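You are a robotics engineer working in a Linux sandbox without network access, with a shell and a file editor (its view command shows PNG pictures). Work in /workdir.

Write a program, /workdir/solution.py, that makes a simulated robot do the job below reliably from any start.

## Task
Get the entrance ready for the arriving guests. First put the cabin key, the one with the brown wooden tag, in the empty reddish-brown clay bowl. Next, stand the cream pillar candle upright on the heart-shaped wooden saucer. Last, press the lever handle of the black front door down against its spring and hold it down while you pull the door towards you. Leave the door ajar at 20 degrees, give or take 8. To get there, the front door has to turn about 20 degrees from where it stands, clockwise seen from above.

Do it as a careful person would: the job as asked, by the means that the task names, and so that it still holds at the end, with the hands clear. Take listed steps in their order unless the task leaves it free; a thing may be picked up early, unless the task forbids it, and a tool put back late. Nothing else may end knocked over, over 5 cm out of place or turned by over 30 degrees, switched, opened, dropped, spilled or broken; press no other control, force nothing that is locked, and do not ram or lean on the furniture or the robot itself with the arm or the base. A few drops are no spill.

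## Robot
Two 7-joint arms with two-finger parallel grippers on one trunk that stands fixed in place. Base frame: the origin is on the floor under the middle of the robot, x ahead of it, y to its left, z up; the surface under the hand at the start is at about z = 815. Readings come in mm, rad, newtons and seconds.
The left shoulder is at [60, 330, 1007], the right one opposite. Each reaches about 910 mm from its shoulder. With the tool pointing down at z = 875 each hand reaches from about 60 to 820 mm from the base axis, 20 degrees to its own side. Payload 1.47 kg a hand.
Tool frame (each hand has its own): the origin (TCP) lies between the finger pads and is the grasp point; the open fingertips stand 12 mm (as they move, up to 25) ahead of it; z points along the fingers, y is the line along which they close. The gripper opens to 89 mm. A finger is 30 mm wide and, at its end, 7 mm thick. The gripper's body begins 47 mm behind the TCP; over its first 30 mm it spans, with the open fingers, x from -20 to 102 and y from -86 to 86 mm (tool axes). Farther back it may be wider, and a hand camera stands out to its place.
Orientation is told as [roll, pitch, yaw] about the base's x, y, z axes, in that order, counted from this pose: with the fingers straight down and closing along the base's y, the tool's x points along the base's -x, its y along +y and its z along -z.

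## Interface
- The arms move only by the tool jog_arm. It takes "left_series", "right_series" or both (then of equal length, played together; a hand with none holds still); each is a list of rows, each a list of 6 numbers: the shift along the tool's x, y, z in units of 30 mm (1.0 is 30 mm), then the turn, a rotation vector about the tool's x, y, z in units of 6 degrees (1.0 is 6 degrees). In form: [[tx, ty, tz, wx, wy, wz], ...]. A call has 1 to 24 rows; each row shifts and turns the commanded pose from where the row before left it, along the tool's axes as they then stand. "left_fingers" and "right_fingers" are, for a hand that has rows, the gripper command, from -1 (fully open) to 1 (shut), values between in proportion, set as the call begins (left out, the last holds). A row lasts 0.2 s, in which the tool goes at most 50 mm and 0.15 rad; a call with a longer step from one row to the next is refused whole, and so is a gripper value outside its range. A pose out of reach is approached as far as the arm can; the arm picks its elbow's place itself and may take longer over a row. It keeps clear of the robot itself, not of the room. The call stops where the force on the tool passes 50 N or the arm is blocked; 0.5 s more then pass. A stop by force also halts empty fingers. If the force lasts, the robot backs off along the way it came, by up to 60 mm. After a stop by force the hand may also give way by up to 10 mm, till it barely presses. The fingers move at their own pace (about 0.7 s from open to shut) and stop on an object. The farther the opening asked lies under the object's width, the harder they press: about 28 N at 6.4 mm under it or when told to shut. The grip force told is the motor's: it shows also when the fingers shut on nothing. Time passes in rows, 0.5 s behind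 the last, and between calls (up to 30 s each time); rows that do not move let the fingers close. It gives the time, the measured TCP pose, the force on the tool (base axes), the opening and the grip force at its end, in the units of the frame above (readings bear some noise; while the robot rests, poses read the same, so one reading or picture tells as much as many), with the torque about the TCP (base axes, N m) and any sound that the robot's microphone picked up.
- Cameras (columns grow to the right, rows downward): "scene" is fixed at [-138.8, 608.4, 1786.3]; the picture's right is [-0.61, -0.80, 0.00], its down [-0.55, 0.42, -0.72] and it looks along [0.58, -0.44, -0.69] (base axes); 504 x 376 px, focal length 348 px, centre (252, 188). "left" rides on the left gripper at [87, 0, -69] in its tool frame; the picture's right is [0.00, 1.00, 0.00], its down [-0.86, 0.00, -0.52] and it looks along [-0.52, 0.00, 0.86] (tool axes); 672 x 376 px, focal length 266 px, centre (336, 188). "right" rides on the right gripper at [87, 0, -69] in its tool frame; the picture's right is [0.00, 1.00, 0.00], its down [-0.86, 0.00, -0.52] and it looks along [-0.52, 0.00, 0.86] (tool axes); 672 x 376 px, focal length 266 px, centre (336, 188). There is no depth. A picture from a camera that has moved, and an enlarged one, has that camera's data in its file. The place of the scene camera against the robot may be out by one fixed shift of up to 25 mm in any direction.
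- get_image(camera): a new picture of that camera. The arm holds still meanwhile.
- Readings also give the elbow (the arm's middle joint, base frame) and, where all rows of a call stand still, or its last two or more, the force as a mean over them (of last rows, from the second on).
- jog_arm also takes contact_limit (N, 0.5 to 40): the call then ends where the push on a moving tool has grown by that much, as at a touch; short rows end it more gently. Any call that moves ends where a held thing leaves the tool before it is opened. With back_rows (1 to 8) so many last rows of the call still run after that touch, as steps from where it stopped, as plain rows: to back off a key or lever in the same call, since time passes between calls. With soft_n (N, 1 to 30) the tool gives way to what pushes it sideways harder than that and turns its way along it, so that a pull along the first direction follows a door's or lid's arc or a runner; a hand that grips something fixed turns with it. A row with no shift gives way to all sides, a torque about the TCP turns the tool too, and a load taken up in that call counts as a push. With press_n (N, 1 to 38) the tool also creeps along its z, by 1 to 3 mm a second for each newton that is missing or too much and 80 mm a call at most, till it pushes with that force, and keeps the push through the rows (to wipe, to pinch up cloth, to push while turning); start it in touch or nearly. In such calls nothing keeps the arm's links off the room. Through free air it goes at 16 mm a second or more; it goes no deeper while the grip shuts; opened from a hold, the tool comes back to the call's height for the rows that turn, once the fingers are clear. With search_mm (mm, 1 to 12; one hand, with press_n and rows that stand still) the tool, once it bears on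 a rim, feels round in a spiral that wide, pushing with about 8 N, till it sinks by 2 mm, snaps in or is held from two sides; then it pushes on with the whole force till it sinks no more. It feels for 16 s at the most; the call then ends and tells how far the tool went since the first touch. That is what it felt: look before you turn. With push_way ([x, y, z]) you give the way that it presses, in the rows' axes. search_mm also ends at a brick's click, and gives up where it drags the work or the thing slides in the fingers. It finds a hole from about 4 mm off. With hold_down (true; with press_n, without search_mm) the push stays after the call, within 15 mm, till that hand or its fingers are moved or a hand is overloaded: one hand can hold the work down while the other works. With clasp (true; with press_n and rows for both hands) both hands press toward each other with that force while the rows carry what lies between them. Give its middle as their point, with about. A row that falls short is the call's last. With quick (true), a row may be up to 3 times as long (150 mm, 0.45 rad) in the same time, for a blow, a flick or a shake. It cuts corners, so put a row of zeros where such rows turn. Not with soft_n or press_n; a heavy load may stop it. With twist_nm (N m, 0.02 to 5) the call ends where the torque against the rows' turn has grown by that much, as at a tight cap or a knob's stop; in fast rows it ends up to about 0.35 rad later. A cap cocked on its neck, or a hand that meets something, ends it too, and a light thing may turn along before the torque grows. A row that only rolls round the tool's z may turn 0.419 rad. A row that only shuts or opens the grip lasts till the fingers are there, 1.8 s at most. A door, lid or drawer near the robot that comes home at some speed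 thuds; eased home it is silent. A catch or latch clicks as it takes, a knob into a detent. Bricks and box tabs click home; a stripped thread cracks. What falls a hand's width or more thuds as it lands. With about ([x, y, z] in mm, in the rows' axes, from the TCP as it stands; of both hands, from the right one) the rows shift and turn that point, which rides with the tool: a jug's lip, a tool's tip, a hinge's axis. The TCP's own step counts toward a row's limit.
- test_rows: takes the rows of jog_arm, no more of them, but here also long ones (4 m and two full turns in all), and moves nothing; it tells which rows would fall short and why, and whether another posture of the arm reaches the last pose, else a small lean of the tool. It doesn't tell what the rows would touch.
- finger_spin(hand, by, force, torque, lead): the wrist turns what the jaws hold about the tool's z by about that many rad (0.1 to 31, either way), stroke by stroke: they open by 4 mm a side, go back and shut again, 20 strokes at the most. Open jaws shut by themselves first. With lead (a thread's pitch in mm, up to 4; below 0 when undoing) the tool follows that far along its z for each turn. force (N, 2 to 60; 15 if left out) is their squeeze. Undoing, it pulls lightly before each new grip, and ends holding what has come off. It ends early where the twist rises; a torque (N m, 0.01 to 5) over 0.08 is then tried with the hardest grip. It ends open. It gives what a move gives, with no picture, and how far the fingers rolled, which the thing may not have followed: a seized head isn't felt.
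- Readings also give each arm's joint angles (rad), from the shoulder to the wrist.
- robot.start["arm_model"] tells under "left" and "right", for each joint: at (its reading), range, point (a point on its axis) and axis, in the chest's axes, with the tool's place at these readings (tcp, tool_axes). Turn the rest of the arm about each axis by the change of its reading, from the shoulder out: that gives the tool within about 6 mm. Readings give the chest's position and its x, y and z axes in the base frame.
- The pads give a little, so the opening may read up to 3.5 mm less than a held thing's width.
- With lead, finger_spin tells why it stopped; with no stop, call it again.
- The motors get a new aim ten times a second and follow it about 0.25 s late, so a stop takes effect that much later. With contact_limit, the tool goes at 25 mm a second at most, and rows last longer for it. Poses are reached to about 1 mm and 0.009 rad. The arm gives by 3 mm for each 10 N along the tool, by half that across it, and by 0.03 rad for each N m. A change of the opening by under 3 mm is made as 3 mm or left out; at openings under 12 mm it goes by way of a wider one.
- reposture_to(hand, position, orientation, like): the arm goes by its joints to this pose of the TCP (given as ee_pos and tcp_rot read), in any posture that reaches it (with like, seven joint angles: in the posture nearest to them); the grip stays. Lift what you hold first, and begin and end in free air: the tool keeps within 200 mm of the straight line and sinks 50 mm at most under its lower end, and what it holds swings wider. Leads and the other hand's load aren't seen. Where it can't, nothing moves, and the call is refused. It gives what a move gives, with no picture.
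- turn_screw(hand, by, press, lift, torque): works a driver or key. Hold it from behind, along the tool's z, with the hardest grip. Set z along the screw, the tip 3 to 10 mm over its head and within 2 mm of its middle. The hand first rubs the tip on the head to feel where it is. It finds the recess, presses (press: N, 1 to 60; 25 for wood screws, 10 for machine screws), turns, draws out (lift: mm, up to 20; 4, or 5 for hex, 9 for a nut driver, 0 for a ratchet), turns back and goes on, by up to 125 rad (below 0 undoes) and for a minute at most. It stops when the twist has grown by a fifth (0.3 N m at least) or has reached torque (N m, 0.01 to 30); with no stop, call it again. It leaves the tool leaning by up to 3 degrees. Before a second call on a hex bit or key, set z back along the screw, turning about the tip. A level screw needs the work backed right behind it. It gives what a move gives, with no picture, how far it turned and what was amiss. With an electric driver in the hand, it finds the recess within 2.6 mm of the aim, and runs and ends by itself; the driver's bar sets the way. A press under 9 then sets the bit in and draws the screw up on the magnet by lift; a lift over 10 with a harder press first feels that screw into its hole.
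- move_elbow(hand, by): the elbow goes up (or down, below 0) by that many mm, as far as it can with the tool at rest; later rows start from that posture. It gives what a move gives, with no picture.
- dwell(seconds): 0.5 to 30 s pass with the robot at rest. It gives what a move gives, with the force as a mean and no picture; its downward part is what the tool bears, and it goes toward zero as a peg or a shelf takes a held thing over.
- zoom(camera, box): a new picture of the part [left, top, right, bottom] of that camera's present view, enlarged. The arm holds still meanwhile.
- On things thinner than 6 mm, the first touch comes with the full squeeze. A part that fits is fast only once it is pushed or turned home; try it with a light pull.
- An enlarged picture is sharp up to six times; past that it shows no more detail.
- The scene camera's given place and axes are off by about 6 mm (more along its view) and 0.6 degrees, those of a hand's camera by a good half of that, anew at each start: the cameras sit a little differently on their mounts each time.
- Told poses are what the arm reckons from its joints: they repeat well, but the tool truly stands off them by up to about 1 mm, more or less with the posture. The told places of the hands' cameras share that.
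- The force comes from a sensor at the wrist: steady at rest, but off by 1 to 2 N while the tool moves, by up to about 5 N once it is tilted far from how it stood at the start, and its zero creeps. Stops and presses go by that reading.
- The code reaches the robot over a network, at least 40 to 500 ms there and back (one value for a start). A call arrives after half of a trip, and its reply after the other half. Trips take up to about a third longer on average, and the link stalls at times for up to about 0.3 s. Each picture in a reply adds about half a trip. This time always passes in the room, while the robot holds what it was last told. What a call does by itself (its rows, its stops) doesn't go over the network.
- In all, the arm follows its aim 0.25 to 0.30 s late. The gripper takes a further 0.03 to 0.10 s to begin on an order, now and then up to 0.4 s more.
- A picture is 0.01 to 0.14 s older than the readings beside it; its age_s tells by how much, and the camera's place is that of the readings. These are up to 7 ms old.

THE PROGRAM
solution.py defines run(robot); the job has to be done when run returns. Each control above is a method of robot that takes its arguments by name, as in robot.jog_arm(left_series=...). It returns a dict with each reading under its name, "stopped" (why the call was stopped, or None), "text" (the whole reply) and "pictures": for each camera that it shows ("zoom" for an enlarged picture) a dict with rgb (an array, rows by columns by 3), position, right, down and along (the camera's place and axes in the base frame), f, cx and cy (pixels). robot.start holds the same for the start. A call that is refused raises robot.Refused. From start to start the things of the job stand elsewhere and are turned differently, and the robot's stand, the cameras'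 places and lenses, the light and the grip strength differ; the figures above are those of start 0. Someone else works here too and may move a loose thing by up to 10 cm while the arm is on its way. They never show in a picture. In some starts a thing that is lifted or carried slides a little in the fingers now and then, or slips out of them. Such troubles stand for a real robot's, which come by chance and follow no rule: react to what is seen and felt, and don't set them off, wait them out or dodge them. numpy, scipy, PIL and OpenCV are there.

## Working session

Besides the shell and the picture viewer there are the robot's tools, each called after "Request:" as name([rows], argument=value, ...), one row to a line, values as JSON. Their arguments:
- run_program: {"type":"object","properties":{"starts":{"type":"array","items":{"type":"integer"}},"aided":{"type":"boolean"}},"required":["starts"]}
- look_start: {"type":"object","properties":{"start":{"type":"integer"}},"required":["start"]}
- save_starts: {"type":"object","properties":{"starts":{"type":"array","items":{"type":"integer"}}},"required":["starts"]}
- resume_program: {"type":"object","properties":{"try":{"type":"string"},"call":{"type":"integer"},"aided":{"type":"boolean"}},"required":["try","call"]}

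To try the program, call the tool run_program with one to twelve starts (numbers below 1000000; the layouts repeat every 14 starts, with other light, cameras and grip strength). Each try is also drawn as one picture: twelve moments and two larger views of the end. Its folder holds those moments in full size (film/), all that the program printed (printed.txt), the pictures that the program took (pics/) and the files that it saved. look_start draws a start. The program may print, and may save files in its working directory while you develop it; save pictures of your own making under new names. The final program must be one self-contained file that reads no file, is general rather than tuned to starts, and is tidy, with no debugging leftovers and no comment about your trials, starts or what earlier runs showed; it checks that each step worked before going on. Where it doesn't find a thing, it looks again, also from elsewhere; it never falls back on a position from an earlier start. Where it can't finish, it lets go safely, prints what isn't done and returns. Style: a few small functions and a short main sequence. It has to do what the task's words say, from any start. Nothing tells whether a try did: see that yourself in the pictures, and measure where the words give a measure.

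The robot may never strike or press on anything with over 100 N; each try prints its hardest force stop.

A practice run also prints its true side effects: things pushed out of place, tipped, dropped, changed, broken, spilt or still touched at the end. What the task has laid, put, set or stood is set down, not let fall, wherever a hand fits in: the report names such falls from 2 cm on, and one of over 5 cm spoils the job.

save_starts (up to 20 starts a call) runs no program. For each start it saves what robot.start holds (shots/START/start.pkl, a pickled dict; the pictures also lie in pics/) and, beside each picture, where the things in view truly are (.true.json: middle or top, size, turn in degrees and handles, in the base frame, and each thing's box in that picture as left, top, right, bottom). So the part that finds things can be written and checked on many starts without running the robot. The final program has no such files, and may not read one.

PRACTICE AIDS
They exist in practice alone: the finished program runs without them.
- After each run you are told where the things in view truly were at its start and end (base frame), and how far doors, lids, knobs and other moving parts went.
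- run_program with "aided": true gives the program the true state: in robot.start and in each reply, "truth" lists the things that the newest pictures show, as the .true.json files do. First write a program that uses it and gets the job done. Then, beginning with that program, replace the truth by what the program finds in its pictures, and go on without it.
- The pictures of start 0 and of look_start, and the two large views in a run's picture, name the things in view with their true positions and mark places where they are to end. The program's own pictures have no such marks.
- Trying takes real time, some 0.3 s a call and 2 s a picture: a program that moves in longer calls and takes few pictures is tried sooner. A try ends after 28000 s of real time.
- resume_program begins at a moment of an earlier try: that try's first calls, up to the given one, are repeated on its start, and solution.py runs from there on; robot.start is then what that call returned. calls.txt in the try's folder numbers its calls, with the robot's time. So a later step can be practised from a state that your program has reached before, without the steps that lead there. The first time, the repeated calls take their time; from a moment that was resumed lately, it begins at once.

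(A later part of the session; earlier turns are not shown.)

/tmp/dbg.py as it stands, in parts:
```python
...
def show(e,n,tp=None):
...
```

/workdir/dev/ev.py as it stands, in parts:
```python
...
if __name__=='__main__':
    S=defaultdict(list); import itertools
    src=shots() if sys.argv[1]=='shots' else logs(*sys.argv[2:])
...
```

View /tmp/m.png

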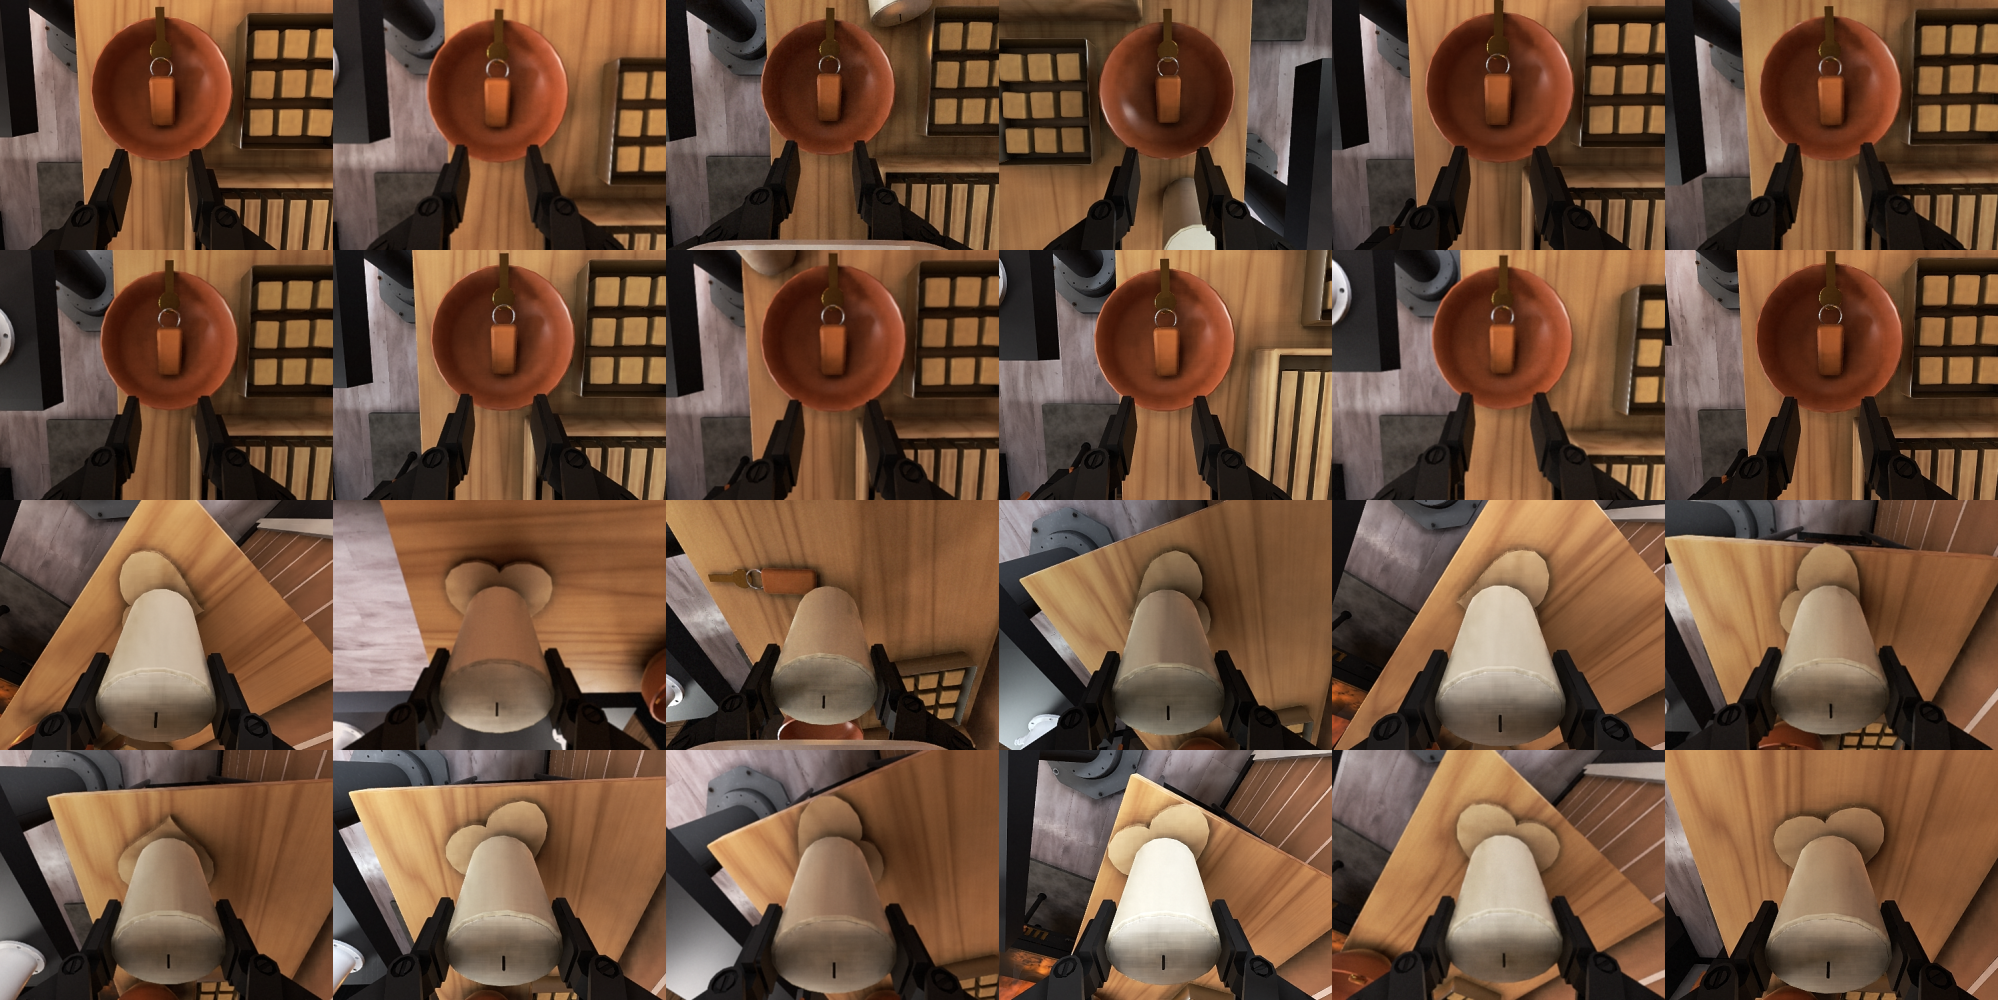

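```bash
cd /workdir; cat > dev/p_head.py <<'E'
"""Key into the bowl, candle onto the saucer, front door ajar.

The right hand works at the table, the left hand at the door, each guided by its own camera.
Lengths are in mm, angles in degrees, places in the base frame.
"""
import itertools
from collections import namedtuple

import cv2
import numpy as np
from scipy.spatial.transform import Rotation

TABLE = 815.0
TAG_WIDTH, BOWL_RADIUS, BOWL_HEIGHT, SAUCER_HEIGHT = 28.0, 68.0, 56.0, 12.0
CANDLE_RADIUS, CANDLE_HEIGHT = 32.0, 100.0
OPEN = 89.0                      # widest opening of the fingers
HOVER = TABLE + 150              # open fingers pass over the wick, the wrist under the wine shelf
SHELF_X = 460.0                  # farther out than this the hand may not rise above HOVER
KEY_TILT = 20.0                  # the key is too long to lie flat in the bowl

# The door's frame has its origin at the lever's spindle, x into the leaf and y towards the hinge.
HINGE, PANE_CORNER, LEVER_GRIP = np.array([(-4.0, 720, 0), (15, 60, 14), (-58, 80, 1)])
LEVER_HEIGHT, LEVER_WIDTH, LEVER_TRAVEL = 1020.0, 17.0, 39.0
AJAR = 20.0

UP = np.array([0.0, 0.0, 1.0])
FINGERS_DOWN = np.diag([-1.0, 1.0, -1.0])
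Place = namedtuple("Place", "xy z yaw")


class Failed(Exception):
    """An attempt at a step has not worked."""


def require(condition, complaint):
    if not condition:
        raise Failed(complaint)


def rot(axis, degrees):
    return Rotation.from_euler(axis, degrees, degrees=True).as_matrix()


def heading(degrees):
    return rot("z", degrees)[:2, 0]


def at(xy, z):
    return np.array([xy[0], xy[1], z], float)


def distance(a, b):
    return float(np.linalg.norm(np.subtract(a, b)))


def wrap(degrees):
    return (degrees + 180) % 360 - 180


def grid(*ranges):
    return np.stack(np.meshgrid(*ranges, indexing="ij"), axis=-1).reshape(-1, len(ranges))


E
cat > dev/p_hand.py <<'E'
# ---------------------------------------------------------------- moving

class Hand:
    """One arm, moved by poses (position, tool axes) in the base frame."""

    def __init__(self, robot, side):
        self.robot, self.side, self.reply = robot, side, robot.start
        self.taken_at = None     # where the thing in the fingers was picked up

    def read(self, name):
        return np.array(self.reply[f"{self.side}_{name}"], float)

    def pose(self):
        turn = Rotation.from_euler("xyz", self.read("tcp_rot")).as_matrix()
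        return self.read("ee_pos"), turn @ FINGERS_DOWN

    def holds(self, width, within=6):
        return abs(self.read("grip_width") - width) < within and self.read("gripper_force") > 5

    def jog(self, rows, opening=None, **options):
        """Play the rows; return why they were stopped, if they were."""
        if opening is not None:
            options[f"{self.side}_fingers"] = float(np.clip(1 - 2 * opening / OPEN, -1, 1))
        for first in range(0, len(rows), 24):
            options[f"{self.side}_series"] = np.array(rows[first:first + 24]).tolist()
            self.reply = self.robot.jog_arm(**options)
            if self.reply["stopped"]:
                break
        return self.reply["stopped"]

    def follow(self, poses, step=35.0, **options):
        """Go from the first of the poses through the others, at most `step` a row."""
        rows = []
        for (here, axes), (there, new_axes) in zip(poses, poses[1:]):
            turn = Rotation.from_matrix(axes.T @ new_axes).as_rotvec(degrees=True)
            count = int(max(distance(here, there) / step, np.linalg.norm(turn) / 7)) + 1
            for _ in range(count):
                rows.append(np.r_[axes.T @ (there - here) / 30, turn / 6] / count)
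                axes = axes @ Rotation.from_rotvec(turn / count, degrees=True).as_matrix()
        return self.jog(rows, **options)

    def move(self, position, axes=None, **options):
        here = self.pose()
        return self.follow([here, (np.array(position, float), here[1] if axes is None else axes)], **options)

    def to_height(self, z, step=15, **options):
        return self.move(at(self.pose()[0], z), step=step, **options)

    def draw_back(self, length):
        position, axes = self.pose()
        self.move(position - length * axes[:, 2], step=15)

    def grip(self, opening, **options):
        self.jog(np.zeros((5, 6)), opening=opening, **options)


def upright(yaw, lean=0.0):
    """Tool axes with the fingers down, turned by yaw and leaning away from the camera's side."""
    return rot("z", yaw) @ FINGERS_DOWN @ rot("y", lean)


def wrist_yaw(hand):
    """The tool's yaw, unwrapped over the range of the last joint."""
    axes, joints = hand.pose()[1], np.degrees(hand.read("joint angles"))
    rough = joints[0] + joints[2] - joints[6] - 180
    return rough + wrap(np.degrees(np.arctan2(-axes[0, 1], axes[1, 1])) - rough)


def reachable_yaw(hand, xy, yaw):
    """The count of this yaw that the last joint reaches at xy, the nearer one if there are two."""
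    out = np.subtract(xy, hand.robot.start["arm_model"][hand.side]["point"][0][:2])
    middle = np.degrees(np.arctan2(out[1], out[0])) - 180
    nearest = wrist_yaw(hand) + wrap(yaw - wrist_yaw(hand))
    return nearest if abs(nearest - middle) < 188 else middle + wrap(yaw - middle)


def travel(hand, goal, yaw, lean=0.0, height=HOVER, **options):
    """Cross the table upright, no lower than `height` and clear of the shelf; lean only at the goal."""
    here, axes = hand.pose()
    yaws = wrist_yaw(hand), reachable_yaw(hand, goal[:2], yaw)
    poses = [(here, axes)]
    if distance(here[:2], goal[:2]) > 15 or abs(yaws[1] - yaws[0]) > 15:
        count = int(max(distance(here, goal) / 30, abs(yaws[1] - yaws[0]) / 6.5)) + 2
        for point, turn in zip(np.linspace(here, goal, count), np.linspace(*yaws, count)):
            ceiling = HOVER + 3 * max(0.0, SHELF_X - point[0]) + 0.5 * np.clip(SHELF_X + 30 - point[0], 0, 40)
            poses.append((at(point, min(max(point[2], height), ceiling)), upright(turn)))
    stopped = hand.follow(poses + [(goal, upright(yaw, lean))] * 2, **options)
    require(not stopped, f"the hand was stopped on its way ({stopped})")


E
cat > dev/p_see.py <<'E'
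# ---------------------------------------------------------------- what the things look like

def outline(corners, z=None, normal=UP):
    """Evenly spread points on a line that runs anticlockwise round the normal, each with its way outward."""
    corners = np.array(corners if z is None else [at(corner, z) for corner in corners], float)
    along = np.r_[0, np.cumsum(np.linalg.norm(np.diff(corners, axis=0), axis=1))]
    marks = np.linspace(0, along[-1], min(int(along[-1] / 4) + 2, 90))
    path = np.column_stack([np.interp(marks, along, c) for c in corners.T])
    outward = np.cross(np.diff(path, axis=0), normal)
    return np.hstack([(path[1:] + path[:-1]) / 2, outward / np.linalg.norm(outward, axis=1, keepdims=True)])


def arc(radius, first=0, last=360, x=0.0):
    return [radius * heading(a) + (x, 0) for a in np.linspace(first, last, 25)]


def mirrored(half):
    return half + [(x, -y) for x, y in half[::-1]] + half[:1]


def candle_outline():
    """The silhouette from a camera up on the +x side: far top rim, near foot and both sides."""
    sides = [np.r_[CANDLE_RADIUS * heading(a), z, heading(a), 0] for a in (72, -72) for z in range(16, 96, 8)]
    return np.vstack([outline(arc(CANDLE_RADIUS, 72, 288), CANDLE_HEIGHT),
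                      outline(arc(CANDLE_RADIUS, -72, 72), 0), sides])


# Colours are (log R/G, log G/B, log G). A look is a colour, how far it may be off, the way in which it
# differs from its surroundings, the depths behind an edge at which it is checked and how mottled it may be.
Look = namedtuple("Look", "colour spread step depths grain", defaults=[None, None, 1.0])
TAG_WOOD = Look((0.60, 0.62, 4.5), (0.17, 0.28, 0.9), (1, 0.4, 0.1), (2.2, 8))
BRASS = Look((0.50, 0.90, 3.9), (0.25, 0.36, 0.9), (0, 0.5, -0.25), (2.2, 3))
CLAY = Look((0.72, 0.53, 4.0), (0.32, 0.35, 1.5), (1, 0, 0), (3.5, 12, 30))
WAX = Look((0.11, 0.16, 5.2), (0.22, 0.26, 1.3), (-0.5, -0.5, 0.3), (4.5, 10, 18))
PALE_WOOD = Look((0.21, 0.31, 4.95), (0.19, 0.21, 0.8), (-1, -0.5, 0.2), (2.5, 6, 10, 14, 19, 24), 0.15)
GLASS = Look((0.03, 0.06, 5.1), (0.2, 0.2, 0.7), (0, 0, 0.25), (4, 12, 30))
CHROME = Look((0.15, 0.12, 4.9), (0.5, 0.5, 1.1), (0, 0, 0.25), (4.5, 8))
TABLE_TOP = Look((0.37, 0.44, 4.7), (0.18, 0.2, 0.8))

HEART = [(47, 0.1), (37, 8), (24, 25), (11, 42), (-1, 53), (-15, 58), (-30, 56), (-41, 48), (-47, 36),
         (-48, 22), (-45, 9), (-39, 0.1)]
LEVER = [(-58, 20, 8), (-58, 120, 8), (-58, 120, -8), (-58, 20, -8)]
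PARTS = {
    "key": [(outline(mirrored([(29, 13), (-29, 13)]), 12), TAG_WOOD),
            (outline([(91, 3.5)] + arc(10.5, 20, 340, x=56) + [(91, -3.5)], 2), BRASS)],
    "bowl": [(outline(arc(BOWL_RADIUS), BOWL_HEIGHT), CLAY)],
    "candle": [(candle_outline(), WAX)],
    "saucer": [(outline(mirrored(HEART), SAUCER_HEIGHT), PALE_WOOD)],
    "door": [(outline([PANE_CORNER + (0, 400, 0), PANE_CORNER], normal=(-1, 0, 0)), GLASS),
             (outline([PANE_CORNER, PANE_CORNER + (0, 0, 110)], normal=(-1, 0, 0)), GLASS),
             (outline(LEVER, normal=(-1, 0, 0)), CHROME)],
}
FOUND = {"candle": 0.42, "bowl": 0.25, "saucer": 0.36, "key": 0.33, "door": 0.6}     # least scores


# ---------------------------------------------------------------- finding them

class View:
    """A new picture from a hand's camera, in which places of the base frame can be looked up."""

    def __init__(self, hand):
        picture = hand.robot.get_image(camera=hand.side)["pictures"][hand.side]
        self.eye, self.focal = np.array(picture["position"]), picture["f"]
        self.axes = np.column_stack([picture["right"], picture["down"], picture["along"]])
        self.centre = np.array([picture["cx"], picture["cy"]]) - 0.5
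        red, green, blue = cv2.split(np.log(cv2.GaussianBlur(np.float32(picture["rgb"]), (0, 0), 0.7) + 6))
        self.colours = np.dstack([red - green, green - blue, green])
        position, axes = hand.pose()
        half = hand.read("grip_width") / 2
        finger = np.array([(x, half + y, z) for x in (-18, 18) for y, z in ((-3, 25), (10, 25), (-3, -47), (35, -47))])
        for side in (-1, 1):
            self.hide(position + finger * (1, side, 1) @ axes.T)
        if hand.holds(2 * CANDLE_RADIUS):
            self.hide_candle(position, position[2] - CANDLE_HEIGHT + 10)

    def pixels(self, points):
        seen = (points - self.eye) @ self.axes
        return np.float32(self.centre + self.focal * seen[..., :2] / np.maximum(seen[..., 2:], 1))

    def colour(self, points):
        """The colours at rows and columns of places; NaN where they are out of sight."""
        return cv2.remap(self.colours, self.pixels(points), None, cv2.INTER_LINEAR, borderValue=(np.nan,) * 3)

    def hide(self, points):
        hull = cv2.convexHull(self.pixels(points).astype(np.int32))
        self.colours[cv2.fillConvexPoly(np.zeros(self.colours.shape[:2], np.uint8), hull, 1) > 0] = np.nan

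    def hide_candle(self, xy, foot):
        self.hide(np.array([at(xy, foot) + at(rim, z) for rim in arc(CANDLE_RADIUS + 6) for z in (0, CANDLE_HEIGHT + 3)]))


def likeness(colour, look):
    return np.exp(-np.sum(((colour - look.colour) / look.spread) ** 2, axis=-1) ** 2)


def match(views, name, poses, slack=1.0, every=1):
    """For each pose (x, y, z, yaw), from 0 to 1, how well the thing's edges and colours show there."""
    scores = []
    for view, (edge, look) in itertools.product(views, PARTS[name]):
        yaws = np.radians(poses[:, 3])
        if name == "candle":
            yaws = np.arctan2(view.eye[1] - poses[:, 1], view.eye[0] - poses[:, 0])
        turns = Rotation.from_rotvec(-yaws[:, None] * UP).as_matrix()
        points, outward = np.hsplit(edge[::every], 2)
        gap = slack * look.depths[0]
        outside, inside, *deeper = (view.colour(poses[:, None, :3] + (points - depth * outward) @ turns)
                                    for depth in (-gap, gap, *look.depths[1:]))
        step = np.maximum((inside - outside) @ look.step, 0) ** 2
        body = np.nan_to_num(likeness(np.array(deeper), look), nan=0.8).prod(axis=0) ** (1 / len(deeper))
        mottling = np.nan_to_num(np.var(deeper, axis=0)[..., 2]) / look.grain ** 2
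        good = step / (step + 0.006) * likeness(inside, look) * body / (1 + mottling)
        scores.append(np.nansum(good, axis=1) / np.maximum(np.isfinite(good).sum(axis=1), 0.7 * len(points)))
    return np.prod(scores, axis=0) ** (1 / len(scores))


def search(views, name, near, reach):
    """The best place within reach (x, y, z, yaw) of `near`, and its score: first on a grid, then ever finer."""
    centre, steps = np.r_[near], np.array([5, 5, 6, 2 if name == "door" else 10])
    *ranges, yaws = (middle + np.arange(-(r // s), r // s + 1) * s for middle, r, s in zip(centre, reach, steps))
    spots = grid(*ranges)
    if name in ("key", "saucer"):
        alike = likeness(views[0].colour(spots[None] + 12 * UP)[0], PARTS[name][0][1])
        spots = spots[np.argsort(-np.nan_to_num(alike, nan=0.5 * (len(spots) < 5000)))[:1500]]
    batches = [np.c_[spots, np.full(len(spots), yaw)] for yaw in yaws]
    scores = np.concatenate([match(views, name, batch, 1.5, every=4) for batch in batches])
    poses, random = np.vstack(batches)[np.argsort(-scores)[:60]], np.random.default_rng(0)
    for size in (0.5, 0.4, 0.25, 0.15, 0.1, 0.1):
        poses = random.choice(poses, 300) + size * steps * random.normal(size=(300, 4))
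        poses = np.clip(poses, centre - reach, centre + reach)
        poses = poses[np.argsort(-match(views, name, poses) - match(views, name, poses, 0.5))[:15]]
    return Place(poses[0, :2], *poses[0, 2:]), match(views, name, poses[:1])[0]


def find(view, name, near, reach=(115, 115)):
    """The place of a loose thing, or None if it does not show."""
    place, score = search([view], name, near, (*reach, 0, 180 if name in ("key", "saucer") else 0))
    return place if score > FOUND[name] else None


def still_there(view, name, place):
    return search([view], name, place, (7, 7, 0, 5))[1] > 0.16


def key_shows_in(view, bowl):
    inside = np.array([[at(bowl.xy + spot, TABLE + 40) for spot in arc(r, r * 7, r * 7 + 360)] for r in range(2, 52)])
    return np.mean(likeness(view.colour(inside), BRASS) > 0.5) > 0.015


E
cat > dev/p_job.py <<'E'
# ---------------------------------------------------------------- at the table

def survey(hand, scene, *wanted):
    """Look over the table, from one side after another, until the wanted things are in the scene afresh."""
    seen = {}
    for spot, yaw in (((370, -180, 1145), 0), ((410, -50, 1120), 0), ((410, -310, 1120), 0), ((400, -180, 1140), -180)):
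        travel(hand, np.array(spot, float), yaw, opening=OPEN)
        view = View(hand)
        for name in ("candle", "bowl", "saucer", "key"):
            place = find(view, name, Place((470, -220), TABLE, 0), (200, 360))
            if place:
                seen[name] = scene[name] = place
                if name == "candle":
                    view.hide_candle(place.xy, place.z)
        if "bowl" in seen and key_shows_in(view, seen["bowl"]):
            seen["key"] = scene["key"] = None
        missing = [name for name in FOUND if name != "door" and name not in (seen if name in wanted else scene)]
        if not missing:
            return view
    raise Failed("cannot see the " + " or the ".join(missing))


def come_down_on(hand, scene, name, go_above, lowest, **options):
    """Hover until the thing is seen to lie still, then go down to a touch or `lowest`; follow it if it is moved."""
    for _ in range(6):
        before = scene[name]
        go_above(before)
        seen = find(View(hand), name, before)
        require(seen, f"lost sight of the {name}")
        scene[name] = seen
        if distance(seen.xy, before.xy) < 6:
            go_above(seen)
            height = hand.pose()[0][2]
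            hand.to_height(lowest, contact_limit=3, **options)
            if still_there(View(hand), name, seen):
                return
            hand.to_height(height)
    raise Failed(f"the {name} does not lie still")


def pick_up(hand, scene, name, go_above, height, width, opening):
    come_down_on(hand, scene, name, go_above, height, opening=opening)
    require(hand.pose()[0][2] < height + 8, f"something is in the way of the {name}")
    hand.grip(0)
    hand.taken_at = hand.pose()[0], wrist_yaw(hand)
    require(hand.holds(width), f"missed the {name}")
    hand.to_height(hand.pose()[0][2] + 25, step=8)
    require(hand.holds(width), f"the {name} slipped out")


def let_go(hand):
    """Open the fingers and draw them back clear of the things."""
    hand.grip(min(OPEN, max(1.45 * hand.read("grip_width"), 40)))
    hand.taken_at = None
    hand.draw_back(max(HOVER - hand.pose()[0][2], 0))


def put_back(hand):
    """After a failed attempt: set down what is still held where it came from, and let go."""
    if hand.taken_at and hand.holds(45, within=35):
        position, yaw = hand.taken_at
        if distance(position, hand.pose()[0]) > 5:
            travel(hand, position + 40 * UP, yaw, step=20)
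            hand.to_height(position[2] - 3, contact_limit=3)
    let_go(hand)


def room_for_hand(key, candle_xy):
    """The gap between the candle and the hand (body, knuckles, camera, motor) when that is down at the key."""
    offset = (candle_xy - key.xy) @ rot("z", key.yaw)[:2, :2] - (6, 0)
    boxes = [((-24, -50), (24, 50)), ((-6, -70), (6, 70)), ((0, -14), (105, 14)), ((-57, -25), (0, 25))]
    return min(distance(offset, np.clip(offset, *box)) for box in boxes) - CANDLE_RADIUS


def free_spot(view, scene):
    """The nearest bare patch of the table where the candle is out of the way."""
    candle = scene["candle"].xy
    patch = np.array(arc(20) + arc(44))
    for shift in sorted(grid(*[np.arange(-160, 161, 10.0)] * 2), key=np.linalg.norm):
        spot = candle + shift
        if (room_for_hand(scene["key"], spot) > 22 and distance(spot, scene["bowl"].xy) > 118
                and distance(spot, scene["saucer"].xy) > 105 and spot[0] < SHELF_X + 90):
            bare = likeness(view.colour(np.array([[at(spot + p, TABLE) for p in patch]]))[0], TABLE_TOP) > 0.3
            if np.all(bare | (np.linalg.norm(shift + patch, axis=1) < 46)):
                return spot
    raise Failed("the candle is in the way of the key and there is no room for it elsewhere")


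def pick_up_candle(hand, scene, yaw):
    if distance(scene["candle"].xy, scene["saucer"].xy) < 70:
        scene["candle"] = scene["candle"]._replace(z=TABLE + SAUCER_HEIGHT)
    pick_up(hand, scene, "candle", lambda candle: travel(hand, at(candle.xy, HOVER), yaw, opening=OPEN),
            scene["candle"].z + CANDLE_HEIGHT - 12, 2 * CANDLE_RADIUS, OPEN)


def carry_candle(hand, scene, xy):
    """Low over the table, unless the bowl is in the way."""
    way = np.linspace(hand.pose()[0][:2], xy, 20)
    over_bowl = min(distance(point, scene["bowl"].xy) for point in way) < BOWL_RADIUS + CANDLE_RADIUS + 4
    height = HOVER if over_bowl else TABLE + 133
    hand.follow([hand.pose()] + [(at(point, height), hand.pose()[1]) for point in way[[0, -1, -1]]], step=15)
    require(hand.holds(2 * CANDLE_RADIUS), "the candle slipped out")


def set_candle_aside(hand, scene, view):
    spot = free_spot(view, scene)
    pick_up_candle(hand, scene, wrist_yaw(hand))
    carry_candle(hand, scene, spot)
    hand.to_height(TABLE + CANDLE_HEIGHT - 16, contact_limit=3)
    let_go(hand)


def put_key_in_bowl(hand, scene):
    def above_key(key):
        require(room_for_hand(key, scene["candle"].xy) > 7, "the candle is in the way of the key")
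        travel(hand, at(key.xy + 6 * heading(key.yaw), HOVER), key.yaw - 180, opening=OPEN)

    def above_bowl(bowl):
        travel(hand, at(bowl.xy + 22 * heading(-90), TABLE + 108), -90, KEY_TILT, height=HOVER + 20, step=25)
        require(hand.holds(TAG_WIDTH), "the key slipped out")

    view = survey(hand, scene, "key", "bowl", "candle")
    if scene["key"] is None:
        return
    if room_for_hand(scene["key"], scene["candle"].xy) < 10:
        set_candle_aside(hand, scene, view)
        survey(hand, scene, "key", "candle")
    pick_up(hand, scene, "key", above_key, TABLE + 27, TAG_WIDTH, 44)
    come_down_on(hand, scene, "bowl", above_bowl, TABLE + 40)
    let_go(hand)
    require(key_shows_in(View(hand), scene["bowl"]), "the key is not in the bowl")


def stand_candle_on_saucer(hand, scene):
    survey(hand, scene, "candle")
    pick_up_candle(hand, scene, scene["saucer"].yaw)     # at this yaw the heart's lobes show beside the candle
    come_down_on(hand, scene, "saucer", lambda saucer: carry_candle(hand, scene, saucer.xy), TABLE + CANDLE_HEIGHT - 8)
    let_go(hand)
    view, saucer = View(hand), scene["saucer"]
    candle = find(view, "candle", saucer._replace(z=TABLE + SAUCER_HEIGHT))
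    require(candle and distance(candle.xy, saucer.xy) < 14, "the candle does not stand in the saucer's middle")
    view.hide_candle(candle.xy, candle.z)
    require(still_there(view, "saucer", saucer), "the saucer is not under the candle")
    travel(hand, at((370, -180), 1145), wrist_yaw(hand))


# ---------------------------------------------------------------- at the door

def door_axes(yaw, pressed=0.0):
    """Tool axes for the lever: slanting down at the door, the camera on the hinge's side."""
    return rot("z", yaw) @ rot("x", -pressed) @ rot("y", -35) @ upright(-90)


def on_lever(door, pressed=0.0):
    spindle = at(door.xy, door.z)
    return spindle + rot("z", door.yaw) @ rot("x", -pressed) @ LEVER_GRIP, door_axes(door.yaw, pressed)


def swung(door, angle):
    """The door's place once it has turned clockwise by the angle."""
    shift = (rot("z", door.yaw) - rot("z", door.yaw - angle)) @ HINGE
    return Place(door.xy + shift[:2], door.z, door.yaw - angle)


def face_door(hand):
    """Take the left hand away from the table, in a posture from which it can work the lever."""
    orientation = Rotation.from_matrix(door_axes(35) @ FINGERS_DOWN).as_euler("xyz").tolist()
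    hand.reply = hand.robot.reposture_to(hand=hand.side, position=[400, 310, 1150], orientation=orientation,
                                         like=[0, -0.8, 0, 2.4, 0, 1, 1.9])


def find_door(hand):
    """The place of the shut door, from two pictures of its lever and the corner of its pane."""
    views = []
    for spot, yaw in (((400, 310, 1150), 35), ((410, 560, 1150), 0), ((440, 380, 1190), 20), ((440, 600, 1120), -10)):
        hand.move(spot, door_axes(yaw), opening=30)
        views.append(View(hand))
        if len(views) > 1:
            rough, _ = search(views[-2:], "door", Place((730, 380), LEVER_HEIGHT, 0), (110, 130, 0, 6))
            door, score = search(views[-2:], "door", rough, (20, 15, 18, 3))
            if score > FOUND["door"]:
                return door
    raise Failed("cannot see the door's lever")


def door_angle(hand, shut):
    """How far the door stands open, looked at from two distances if need be."""
    angles = np.arange(-2, 45, 0.5)
    for _ in range(2):
        view = View(hand)
        scores = match([view], "door", np.array([np.r_[swung(shut, angle)] for angle in angles]), 2.0)
        door, score = search([view], "door", swung(shut, angles[scores.argmax()]), (15, 15, 6, 3))
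        if score > 0.4:
            return angles[scores.argmax()]
        hand.draw_back(40)
    raise Failed("cannot see how far the door is open")


def turn_door(hand, door, angle):
    """Grip the lever, press it down, swing the door by the angle and ease the lever up again."""
    position, axes = on_lever(door)
    hand.move(position - 90 * axes[:, 2], axes, opening=55)
    require(not hand.move(position, contact_limit=8), "something is in the way of the lever")
    hand.grip(0, soft_n=3)
    require(hand.holds(LEVER_WIDTH), "missed the lever")
    give = hand.pose()[0] - position
    door = Place(door.xy + give[:2], door.z + give[2], door.yaw)
    press = [on_lever(door, pressed) for pressed in np.linspace(0, LEVER_TRAVEL, 14)]
    pull = [on_lever(swung(door, angle * (1 - np.cos(phase)) / 2), LEVER_TRAVEL) for phase in np.linspace(0, np.pi, 30)]
    stopped = hand.follow([hand.pose()] + press + press[-1:]) or hand.follow(pull)
    require(hand.holds(LEVER_WIDTH), "the lever slipped out")
    if stopped:
        yaw, pressed, _ = Rotation.from_matrix(hand.pose()[1] @ door_axes(0).T).as_euler("ZXY", degrees=True) * (1, -1, 1)
        start, door = hand.pose(), swung(door, door.yaw - yaw)
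    else:
        start, door, pressed = pull[-1], swung(door, angle), LEVER_TRAVEL
    hand.follow([start] + [on_lever(door, up) for up in np.linspace(pressed, 0, 14)])
    leave_lever(hand)


def leave_lever(hand):
    if hand.pose()[0][2] < LEVER_HEIGHT + 70:
        hand.grip(55)
        hand.draw_back(130)


def set_door_ajar(hand, scene):
    if "door" not in scene:
        scene["door"], angle = find_door(hand), 0.0
    else:
        angle = door_angle(hand, scene["door"])
    if abs(angle - AJAR) > 4:
        turn_door(hand, swung(scene["door"], angle), AJAR - angle)
        angle = door_angle(hand, scene["door"])
        require(abs(angle - AJAR) <= 4, f"the door stands open by {angle:.0f} degrees")


# ---------------------------------------------------------------- the job

def succeeds(step, hand, scene, recover, attempts):
    for _ in range(attempts):
        try:
            step(hand, scene)
            return True
        except (Failed, hand.robot.Refused) as trouble:
            print(f"{step.__name__}: {trouble}")
            with contextlib.suppress(Failed, hand.robot.Refused):
                recover(hand)
    return False


def run(robot):
    right, left, scene = Hand(robot, "right"), Hand(robot, "left"), {}
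    steps = [(put_key_in_bowl, right, put_back, 7),
             (stand_candle_on_saucer, right, put_back, 7),
             (set_door_ajar, left, leave_lever, 3)]
    face_door(left)
    for done, (step, hand, recover, attempts) in enumerate(steps):
        if not succeeds(step, hand, scene, recover, attempts):
            print("Not done:", ", ".join(left_over.__name__.replace("_", " ") for left_over, *_ in steps[done:]))
            return
    print("The key is in the bowl, the candle on the saucer and the door ajar.")
E
sed -i 's/^import itertools/import contextlib\nimport itertools/' dev/p_head.py
cat > dev/p_log.py <<'E'


# ---------------------------------------------------------------- development log
_n = [0]
def _log(*a):
    with open("log.txt", "a") as f: print(*a, file=f)
_jog = Hand.jog
def jog(self, rows, opening=None, **o):
    import sys
    r = _jog(self, rows, opening, **o)
    f = sys._getframe(1); names = []
    while f and len(names) < 6: names.append(f.f_code.co_name); f = f.f_back
    who = [n for n in names if n not in ("follow", "move", "jog", "succeeds", "run", "<lambda>")][:2]
    _log(f"{self.reply['t']:.1f} {'/'.join(who)} {self.read('ee_pos').round()} w{self.read('grip_width')} g{self.read('gripper_force'):.0f} F{self.read('wrist_force').round()} {(r or '')[:90]}"
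         + "".join(" | " + l[:100] for l in self.reply["text"].split("\n") if "sound" in l or "hear" in l))
    return r
Hand.jog = jog
_init = View.__init__
def init(self, hand):
    _init(self, hand); _n[0] += 1; self.n = _n[0]
View.__init__ = init
_search = search
def search(views, name, near, reach):
    p, s = _search(views, name, near, reach)
    _log(f"   v{views[-1].n} {name} r{reach[0]} {np.r_[p].round(1)} {s:.2f}"); return p, s
_req = require
def require(c, why):
    if not c: _log("FAILED", why)
    _req(c, why)
_angle = door_angle
def door_angle(hand, shut):
    a = _angle(hand, shut); _log("door angle", a); return a
E
cat > dev/build.sh <<'E'
#!/bin/sh
cd /workdir; cat dev/p_head.py dev/p_hand.py dev/p_see.py dev/p_job.py > solution.py
[ "$1" = log ] && cat dev/p_log.py >> solution.py
python3 -c "import solution" && wc -l solution.py; rm -rf __pycache__
E
chmod +x dev/build.sh; dev/build.sh log
```

```text
596 solution.py
```

Request:
run_program(starts=[0,2])

```text
start 0: the program ran to its end; ended at 171 s after 88 calls; force stops 0; side effects: none; picture: runs/008_start0/film.png
truly, at the start (base frame, mm): cabin key middle [367.0, -211.0, 822.0], turned -39.0 degrees; clay bowl top [389.0, -350.0, 819.0], turned 90.0 degrees; pillar candle middle [498.0, -136.0, 865.0], turned 104.0 degrees; heart saucer middle [394.0, -50.0, 821.0], turned 90.0 degrees; front door middle [722.0, 700.0, 999.0], turned to 0.0 degrees (shut 0.0, open 100.0); red wine bottle middle [620.0, -120.0, 1450.0], turned -94.0 degrees; red wine bottle middle [620.0, -30.0, 1450.0], turned -94.0 degrees; red wine bottle middle [620.0, -210.0, 1450.0], turned -102.0 degrees; red wine bottle middle [620.0, -300.0, 1450.0], turned -96.0 degrees; wax firelighter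 middle [505.0, -295.0, 829.0], turned -89.0 degrees; clay bowl middle [389.0, -350.0, 843.0], turned 90.0 degrees; wax firelighter middle [539.0, -295.0, 829.0], turned -91.0 degrees; wax firelighter middle [504.0, -340.0, 829.0], turned -91.0 degrees; wax firelighter middle [575.0, -294.0, 829.0], turned -92.0 degrees; wax firelighter middle [540.0, -339.0, 829.0], turned -89.0 degrees; firelighter tin middle [539.0, -340.0, 830.0], turned -90.0 degrees
truly, at the end (base frame, mm): cabin key middle [391.0, -332.0, 854.0], turned 90.0 degrees; clay bowl top [390.0, -351.0, 819.0], turned 90.0 degrees; pillar candle middle [395.0, -49.0, 877.0], turned 99.0 degrees; heart saucer middle [394.0, -50.0, 821.0], turned 90.0 degrees; front door middle [586.0, 716.0, 999.0], turned to 20.1 degrees (shut 0.0, open 100.0); front door lever middle [486.0, 445.0, 1021.0], turned to -0.0 degrees (shut 0.0, open 40.0); clay bowl middle [390.0, -351.0, 843.0], turned 90.0 degrees; wax firelighter middle [505.0, -295.0, 829.0], turned -89.0 degrees; red wine bottle middle [620.0, -210.0, 1450.0], turned -102.0 degrees; red wine bottle middle [620.0, -120.0, 1450.0], turned -94.0 degrees; wax firelighter middle [539.0, -295.0, 829.0], turned -91.0 degrees; wax firelighter middle [504.0, -340.0, 829.0], turned -91.0 degrees; red wine bottle middle [620.0, -300.0, 1450.0], turned -96.0 degrees; wax firelighter middle [540.0, -339.0, 829.0], turned -89.0 degrees; wax firelighter middle [575.0, -294.0, 829.0], turned -92.0 degrees; firelighter tin middle [539.0, -340.0, 830.0], turned -90.0 degrees
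truly, parts that move: front door turns from 0 (shut) to 100 (open) degrees: 0 at the start, 0 to 20.1 on the way, 20.1 at the end; front door lever turns from 0 (shut) to 40 (open) degrees: -0 at the start, -0 to 34.7 on the way, -0 at the end
stand_candle_on_saucer: the candle slipped out
stand_candle_on_saucer: the candle slipped out
stand_candle_on_saucer: the candle slipped out
The key is in the bowl, the candle on the saucer and the door ajar.

start 2: the program ran to its end; ended at 149 s after 68 calls; force stops 0; side effects: none; picture: runs/008_start2/film.png
truly, at the start (base frame, mm): cabin key middle [380.0, -221.0, 822.0], turned 90.0 degrees; clay bowl top [430.0, -371.0, 819.0], turned 90.0 degrees; pillar candle middle [466.0, -233.0, 865.0], turned -111.0 degrees; heart saucer middle [387.0, -41.0, 821.0], turned -57.0 degrees; front door middle [722.0, 750.0, 999.0], turned to 0.0 degrees (shut 0.0, open 100.0); red wine bottle middle [620.0, -69.0, 1450.0], turned -94.0 degrees; red wine bottle middle [620.0, 20.0, 1450.0], turned -94.0 degrees; front door lever middle [722.0, 462.0, 1021.0], turned to -0.0 degrees (shut 0.0, open 40.0); red wine bottle middle [621.0, -160.0, 1450.0], turned -102.0 degrees; red wine bottle middle [620.0, -250.0, 1450.0], turned -96.0 degrees
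truly, at the end (base frame, mm): cabin key middle [430.0, -354.0, 853.0], turned 90.0 degrees; clay bowl top [430.0, -371.0, 819.0], turned 90.0 degrees; pillar candle middle [393.0, -36.0, 877.0], turned -112.0 degrees; heart saucer middle [387.0, -40.0, 821.0], turned -57.0 degrees; front door middle [585.0, 766.0, 999.0], turned to 20.1 degrees (shut 0.0, open 100.0); front door lever middle [486.0, 495.0, 1021.0], turned to -0.0 degrees (shut 0.0, open 40.0); clay bowl middle [430.0, -371.0, 843.0], turned 90.0 degrees; red wine bottle middle [621.0, -160.0, 1450.0], turned -102.0 degrees; red wine bottle middle [620.0, -250.0, 1450.0], turned -96.0 degrees; red wine bottle middle [620.0, -69.0, 1450.0], turned -94.0 degrees; wax firelighter middle [546.0, -316.0, 829.0], turned -89.0 degrees; wax firelighter middle [580.0, -316.0, 829.0], turned -91.0 degrees; wax firelighter middle [545.0, -360.0, 829.0], turned -91.0 degrees; white wine bottle middle [621.0, -360.0, 1450.0], turned -85.0 degrees; red wine bottle middle [620.0, 20.0, 1450.0], turned -94.0 degrees; wax firelighter middle [581.0, -359.0, 829.0], turned -89.0 degrees
truly, parts that move: front door turns from 0 (shut) to 100 (open) degrees: 0 at the start, 0 to 20.1 on the way, 20.1 at the end; front door lever turns from 0 (shut) to 40 (open) degrees: -0 at the start, -0 to 28.5 on the way, -0 at the end
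The key is in the bowl, the candle on the saucer and the door ajar.
```

```bash
cd /workdir; cat runs/008_start0/log.txt | cut -c1-200; tail -18 runs/008_start2/log.txt
```

```text
7.8 travel/survey [ 370. -180. 1145.] w88.7 g0 F[0. 0. 0.] 
   v1 candle r200 [ 494.8 -134.2  815.     0. ] 0.93
   v1 bowl r200 [ 392.2 -344.8  815.     0. ] 0.69
   v1 saucer r200 [ 3.925e+02 -4.940e+01  8.150e+02  1.000e-01] 0.76
   v1 key r200 [ 343.3 -190.3  815.   -38.3] 0.75
19.0 travel/above_key [ 347. -194.  965.] w88.7 g0 F[0. 0. 0.] 
   v2 key r115 [ 341.1 -194.8  815.   -37. ] 0.67
20.4 travel/above_key [ 346. -198.  965.] w88.7 g0 F[0. 0. 0.] 
25.9 to_height/come_down_on [ 347. -198.  842.] w44.5 g0 F[ 0. -0.  0.] 
   v3 key r7 [ 345.1 -190.4  815.   -41. ] 0.42
27.9 grip/pick_up [ 347. -198.  842.] w28.1 g28 F[0. 0. 0.] 
29.4 to_height/pick_up [ 346. -198.  867.] w28.1 g28 F[ 0. -0.  0.] 
36.4 travel/above_bowl [ 392. -367.  923.] w28.1 g28 F[ 0. -0. -0.] 
   v4 bowl r115 [ 390.8 -348.5  815.     0. ] 0.48
37.7 travel/above_bowl [ 392. -370.  923.] w28.1 g28 F[ 0. -0. -0.] 
40.8 to_height/come_down_on [ 390. -370.  870.] w28.1 g28 F[-0. -1.  1.] stopped in row 5 (right hand): the force on the tool changed by as much as was asked; the 
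   v5 bowl r7 [ 3.918e+02 -3.512e+02  8.150e+02  5.000e-01] 0.60
42.8 grip/let_go [ 391. -370.  870.] w40.9 g0 F[ 0. -0.  0.] 
44.8 draw_back/let_go [ 391. -403.  960.] w40.9 g0 F[ 0. -0. -0.] 
49.3 travel/survey [ 370. -180. 1145.] w88.7 g0 F[0. 0. 0.] 
   v7 candle r200 [ 494.9 -134.1  815.     0. ] 0.94
   v7 bowl r200 [ 392.9 -345.7  815.     0. ] 0.66
   v7 saucer r200 [ 3.927e+02 -4.940e+01  8.150e+02  2.000e-01] 0.71
   v7 key r200 [ 397.3 -369.6  815.    80.6] 0.26
55.2 travel/come_down_on [ 494. -134.  964.] w88.7 g0 F[ 0. -0.  0.] 
   v8 candle r115 [ 494.4 -135.2  815.     0. ] 0.94
56.5 travel/come_down_on [ 494. -135.  965.] w88.7 g0 F[ 0. -0.  0.] 
59.6 to_height/come_down_on [ 495. -135.  904.] w88.7 g0 F[0. 0. 0.] 
   v9 candle r7 [ 499.7 -134.1  815.     4.3] 0.58
61.8 grip/pick_up [ 495. -136.  904.] w63.5 g28 F[1. 0. 0.] 
63.2 to_height/pick_up [ 495. -135.  928.] w63.5 g28 F[ 0.  0. -3.] 
65.4 carry_candle/come_down_on [423. -75. 948.] w0.0 g7 F[-0.  0.  0.] stopped in row 9 (right hand): the held thing left the tool; the commanded pose is now the
FAILED the candle slipped out
67.4 grip/let_go [423. -75. 948.] w40.0 g0 F[0. 0. 0.] 
68.4 draw_back/let_go [423. -75. 965.] w40.0 g0 F[ 0. -0.  0.] 
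71.2 travel/survey [ 370. -180. 1145.] w88.7 g0 F[0. 0. 0.] 
   v10 candle r200 [ 459.6 -115.5  815.     0. ] 0.84
   v10 bowl r200 [ 392.7 -345.   815.     0. ] 0.62
   v10 saucer r200 [ 3.925e+02 -4.940e+01  8.150e+02  1.000e-01] 0.75
   v10 key r200 [ 397.2 -367.6  815.    80.7] 0.24
76.5 travel/come_down_on [ 460. -115.  965.] w88.7 g0 F[0. 0. 0.] 
   v11 candle r115 [ 458.5 -116.3  815.     0. ] 0.91
77.8 travel/come_down_on [ 458. -117.  965.] w88.7 g0 F[0. 0. 0.] 
81.0 to_height/come_down_on [ 458. -116.  904.] w88.7 g0 F[ 0. -0. -0.] 
   v12 candle r7 [ 463.5 -115.4  815.    -3.3] 0.56
83.2 grip/pick_up [ 458. -116.  904.] w63.2 g28 F[ 0. -0. -0.] 
84.6 to_height/pick_up [ 458. -116.  928.] w63.2 g28 F[ 0.  0. -3.] 
86.0 carry_candle/come_down_on [ 443. -102.  948.] w8.8 g28 F[ 0. -1. -0.] stopped in row 4 (right hand): the held thing left the tool; the commanded pose is now the
FAILED the candle slipped out
88.0 grip/let_go [ 443. -102.  948.] w40.0 g0 F[ 0. -1. -1.] 
89.0 draw_back/let_go [ 442. -102.  966.] w39.6 g0 F[ 0.  0. -0.] 
91.7 travel/survey [ 371. -180. 1144.] w88.7 g0 F[ 0. -0.  0.] 
   v13 candle r200 [ 451.1 -119.   815.     0. ] 0.87
   v13 bowl r200 [ 392.5 -345.4  815.     0. ] 0.61
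   v13 saucer r200 [392.4 -49.3 815.   -0. ] 0.76
   v13 key r200 [ 397.1 -367.4  815.    80.4] 0.22
96.4 travel/come_down_on [ 452. -119.  965.] w88.7 g0 F[ 0. -0. -0.] 
   v14 candle r115 [ 449.9 -120.   815.     0. ] 0.90
97.6 travel/come_down_on [ 450. -120.  965.] w88.7 g0 F[ 0. -0.  0.] 
100.7 to_height/come_down_on [ 450. -121.  902.] w88.7 g0 F[ 0. -0.  0.] 
   v15 candle r7 [ 455.3 -118.8  815.     2.5] 0.56
103.0 grip/pick_up [ 450. -121.  903.] w63.2 g28 F[1. 0. 0.] 
104.4 to_height/pick_up [ 450. -120.  927.] w63.2 g27 F[ 0.  0. -3.] 
106.2 carry_candle/come_down_on [414. -77. 948.] w16.4 g3 F[ 0. -0.  0.] stopped in row 7 (right hand): the held thing left the tool; the commanded pose is now the
FAILED the candle slipped out
108.2 grip/let_go [414. -77. 948.] w40.0 g0 F[ 0. -0.  0.] 
109.2 draw_back/let_go [414. -78. 965.] w40.0 g0 F[0. 0. 0.] 
112.0 travel/survey [ 369. -179. 1145.] w88.7 g0 F[ 0. -0.  0.] 
   v16 candle r200 [ 438.3 -101.9  815.     0. ] 0.87
   v16 bowl r200 [ 392.6 -345.9  815.     0. ] 0.64
   v16 saucer r200 [ 3.928e+02 -4.970e+01  8.150e+02 -5.000e-01] 0.74
   v16 key r200 [ 397.  -367.6  815.    80.9] 0.22
117.0 travel/come_down_on [ 439. -101.  965.] w88.7 g0 F[ 0. -0.  0.] 
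   v17 candle r115 [ 440.2 -102.4  827.     0. ] 0.55
118.2 travel/come_down_on [ 440. -103.  965.] w88.7 g0 F[1. 0. 0.] 
120.8 to_height/come_down_on [ 440. -103.  915.] w88.7 g0 F[ 0. -0.  0.] 
   v18 candle r7 [ 439.3 -102.7  827.    -3.2] 0.58
123.0 grip/pick_up [ 440. -103.  915.] w63.2 g28 F[1. 0. 0.] 
124.5 to_height/pick_up [ 440. -103.  940.] w63.2 g28 F[ 0.  0. -3.] 
126.5 carry_candle/come_down_on [394. -50. 947.] w63.2 g27 F[ 0. -0. -3.] 
   v19 saucer r115 [ 3.943e+02 -4.880e+01  8.150e+02  4.000e-01] 0.67
129.1 carry_candle/come_down_on [394. -49. 948.] w63.2 g27 F[ 0. -0. -3.] 
130.7 to_height/come_down_on [395. -48. 934.] w63.2 g27 F[ 1. -0. -2.] stopped in row 2 (right hand): the force on the tool changed by as much as was asked; the 
   v20 saucer r7 [393.8 -48.7 815.    1.3] 0.64
133.1 grip/let_go [394. -49. 934.] w88.7 g0 F[ 0. -0.  0.] 
134.5 draw_back/let_go [394. -49. 965.] w88.7 g0 F[ 0. -1. -0.] 
   v21 candle r115 [ 3.907e+02 -4.800e+01  8.270e+02  4.000e-01] 0.84
   v21 saucer r7 [ 3.944e+02 -4.870e+01  8.150e+02  4.000e-01] 0.64
137.7 travel/stand_candle_on_saucer [ 369. -180. 1145.] w88.7 g0 F[0. 0. 0.] 
139.1 find_door/set_door_ajar [ 400.  310. 1150.] w30.1 g0 F[-0. -0.  1.] 
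141.4 find_door/set_door_ajar [ 410.  560. 1150.] w30.1 g0 F[-0. -1.  0.] 
   v23 door r110 [ 6.993e+02  3.685e+02  1.020e+03 -2.000e-01] 0.86
   v23 door r20 [ 6.9860e+02  3.6860e+02  1.0203e+03 -1.0000e-01] 0.86
145.5 turn_door/set_door_ajar [ 589.  449. 1096.] w54.7 g0 F[ 0. -0.  1.] 
149.8 turn_door/set_door_ajar [ 641.  448. 1021.] w54.7 g0 F[ 0. -0.  0.] 
151.9 grip/turn_door [ 642.  448. 1022.] w15.7 g28 F[ 2. -1.  3.] 
155.5 turn_door/set_door_ajar [642. 437. 979.] w16.0 g28 F[2. 4. 8.] 
162.6 turn_door/set_door_ajar [421. 495. 978.] w16.0 g28 F[7. 7. 9.] 
166.0 turn_door/set_door_ajar [ 426.  506. 1022.] w15.7 g28 F[2. 2. 1.]  | heard: thud
168.0 grip/leave_lever [ 426.  506. 1022.] w55.3 g0 F[ 0. -1. -0.] 
170.4 draw_back/leave_lever [ 356.  531. 1129.] w55.3 g0 F[ 0. -1. -0.] 
   v24 door r15 [ 450.6  414.8 1023.9  -20.4] 0.59
door angle 19.0
109.0 draw_back/let_go [389. -39. 965.] w88.8 g0 F[ 0.  0. -0.] 
   v17 candle r115 [ 391.3  -36.4  827.  -146.6] 0.67
   v17 saucer r7 [ 392.   -37.6  815.  -141.6] 0.34
112.7 travel/stand_candle_on_saucer [ 371. -180. 1145.] w88.8 g0 F[0. 0. 0.] 
114.2 find_door/set_door_ajar [ 400.  310. 1150.] w30.0 g0 F[ 0. -0. -0.] 
117.0 find_door/set_door_ajar [ 410.  561. 1149.] w30.0 g0 F[ 0.  0. -0.] 
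   v19 door r110 [ 699.3  429.3 1020.    -6. ] 0.56
   v19 door r20 [ 697.5  427.4 1026.9   -3. ] 0.74
121.8 turn_door/set_door_ajar [ 592.  513. 1102.] w54.8 g0 F[ 0. -0. -0.] 
127.0 turn_door/set_door_ajar [ 645.  510. 1028.] w54.8 g0 F[ 0.  0. -0.] 
129.2 grip/turn_door [ 643.  510. 1026.] w15.7 g28 F[-4. -0. -0.] 
133.0 turn_door/set_door_ajar [643. 502. 983.] w17.3 g28 F[ 2. 11.  1.] 
140.3 turn_door/set_door_ajar [427. 560. 982.] w16.7 g28 F[-0. -4. 10.] 
143.9 turn_door/set_door_ajar [ 430.  569. 1024.] w15.9 g28 F[ -7. -13.  -0.]  | heard: thud
146.4 grip/leave_lever [ 430.  569. 1024.] w55.1 g0 F[ 0. -0.  0.] 
149.0 draw_back/leave_lever [ 362.  606. 1133.] w55.1 g0 F[ 0. -0. -0.] 
   v20 door r15 [ 452.7  472.3 1032.9  -19.5] 0.63
door angle 19.5
```

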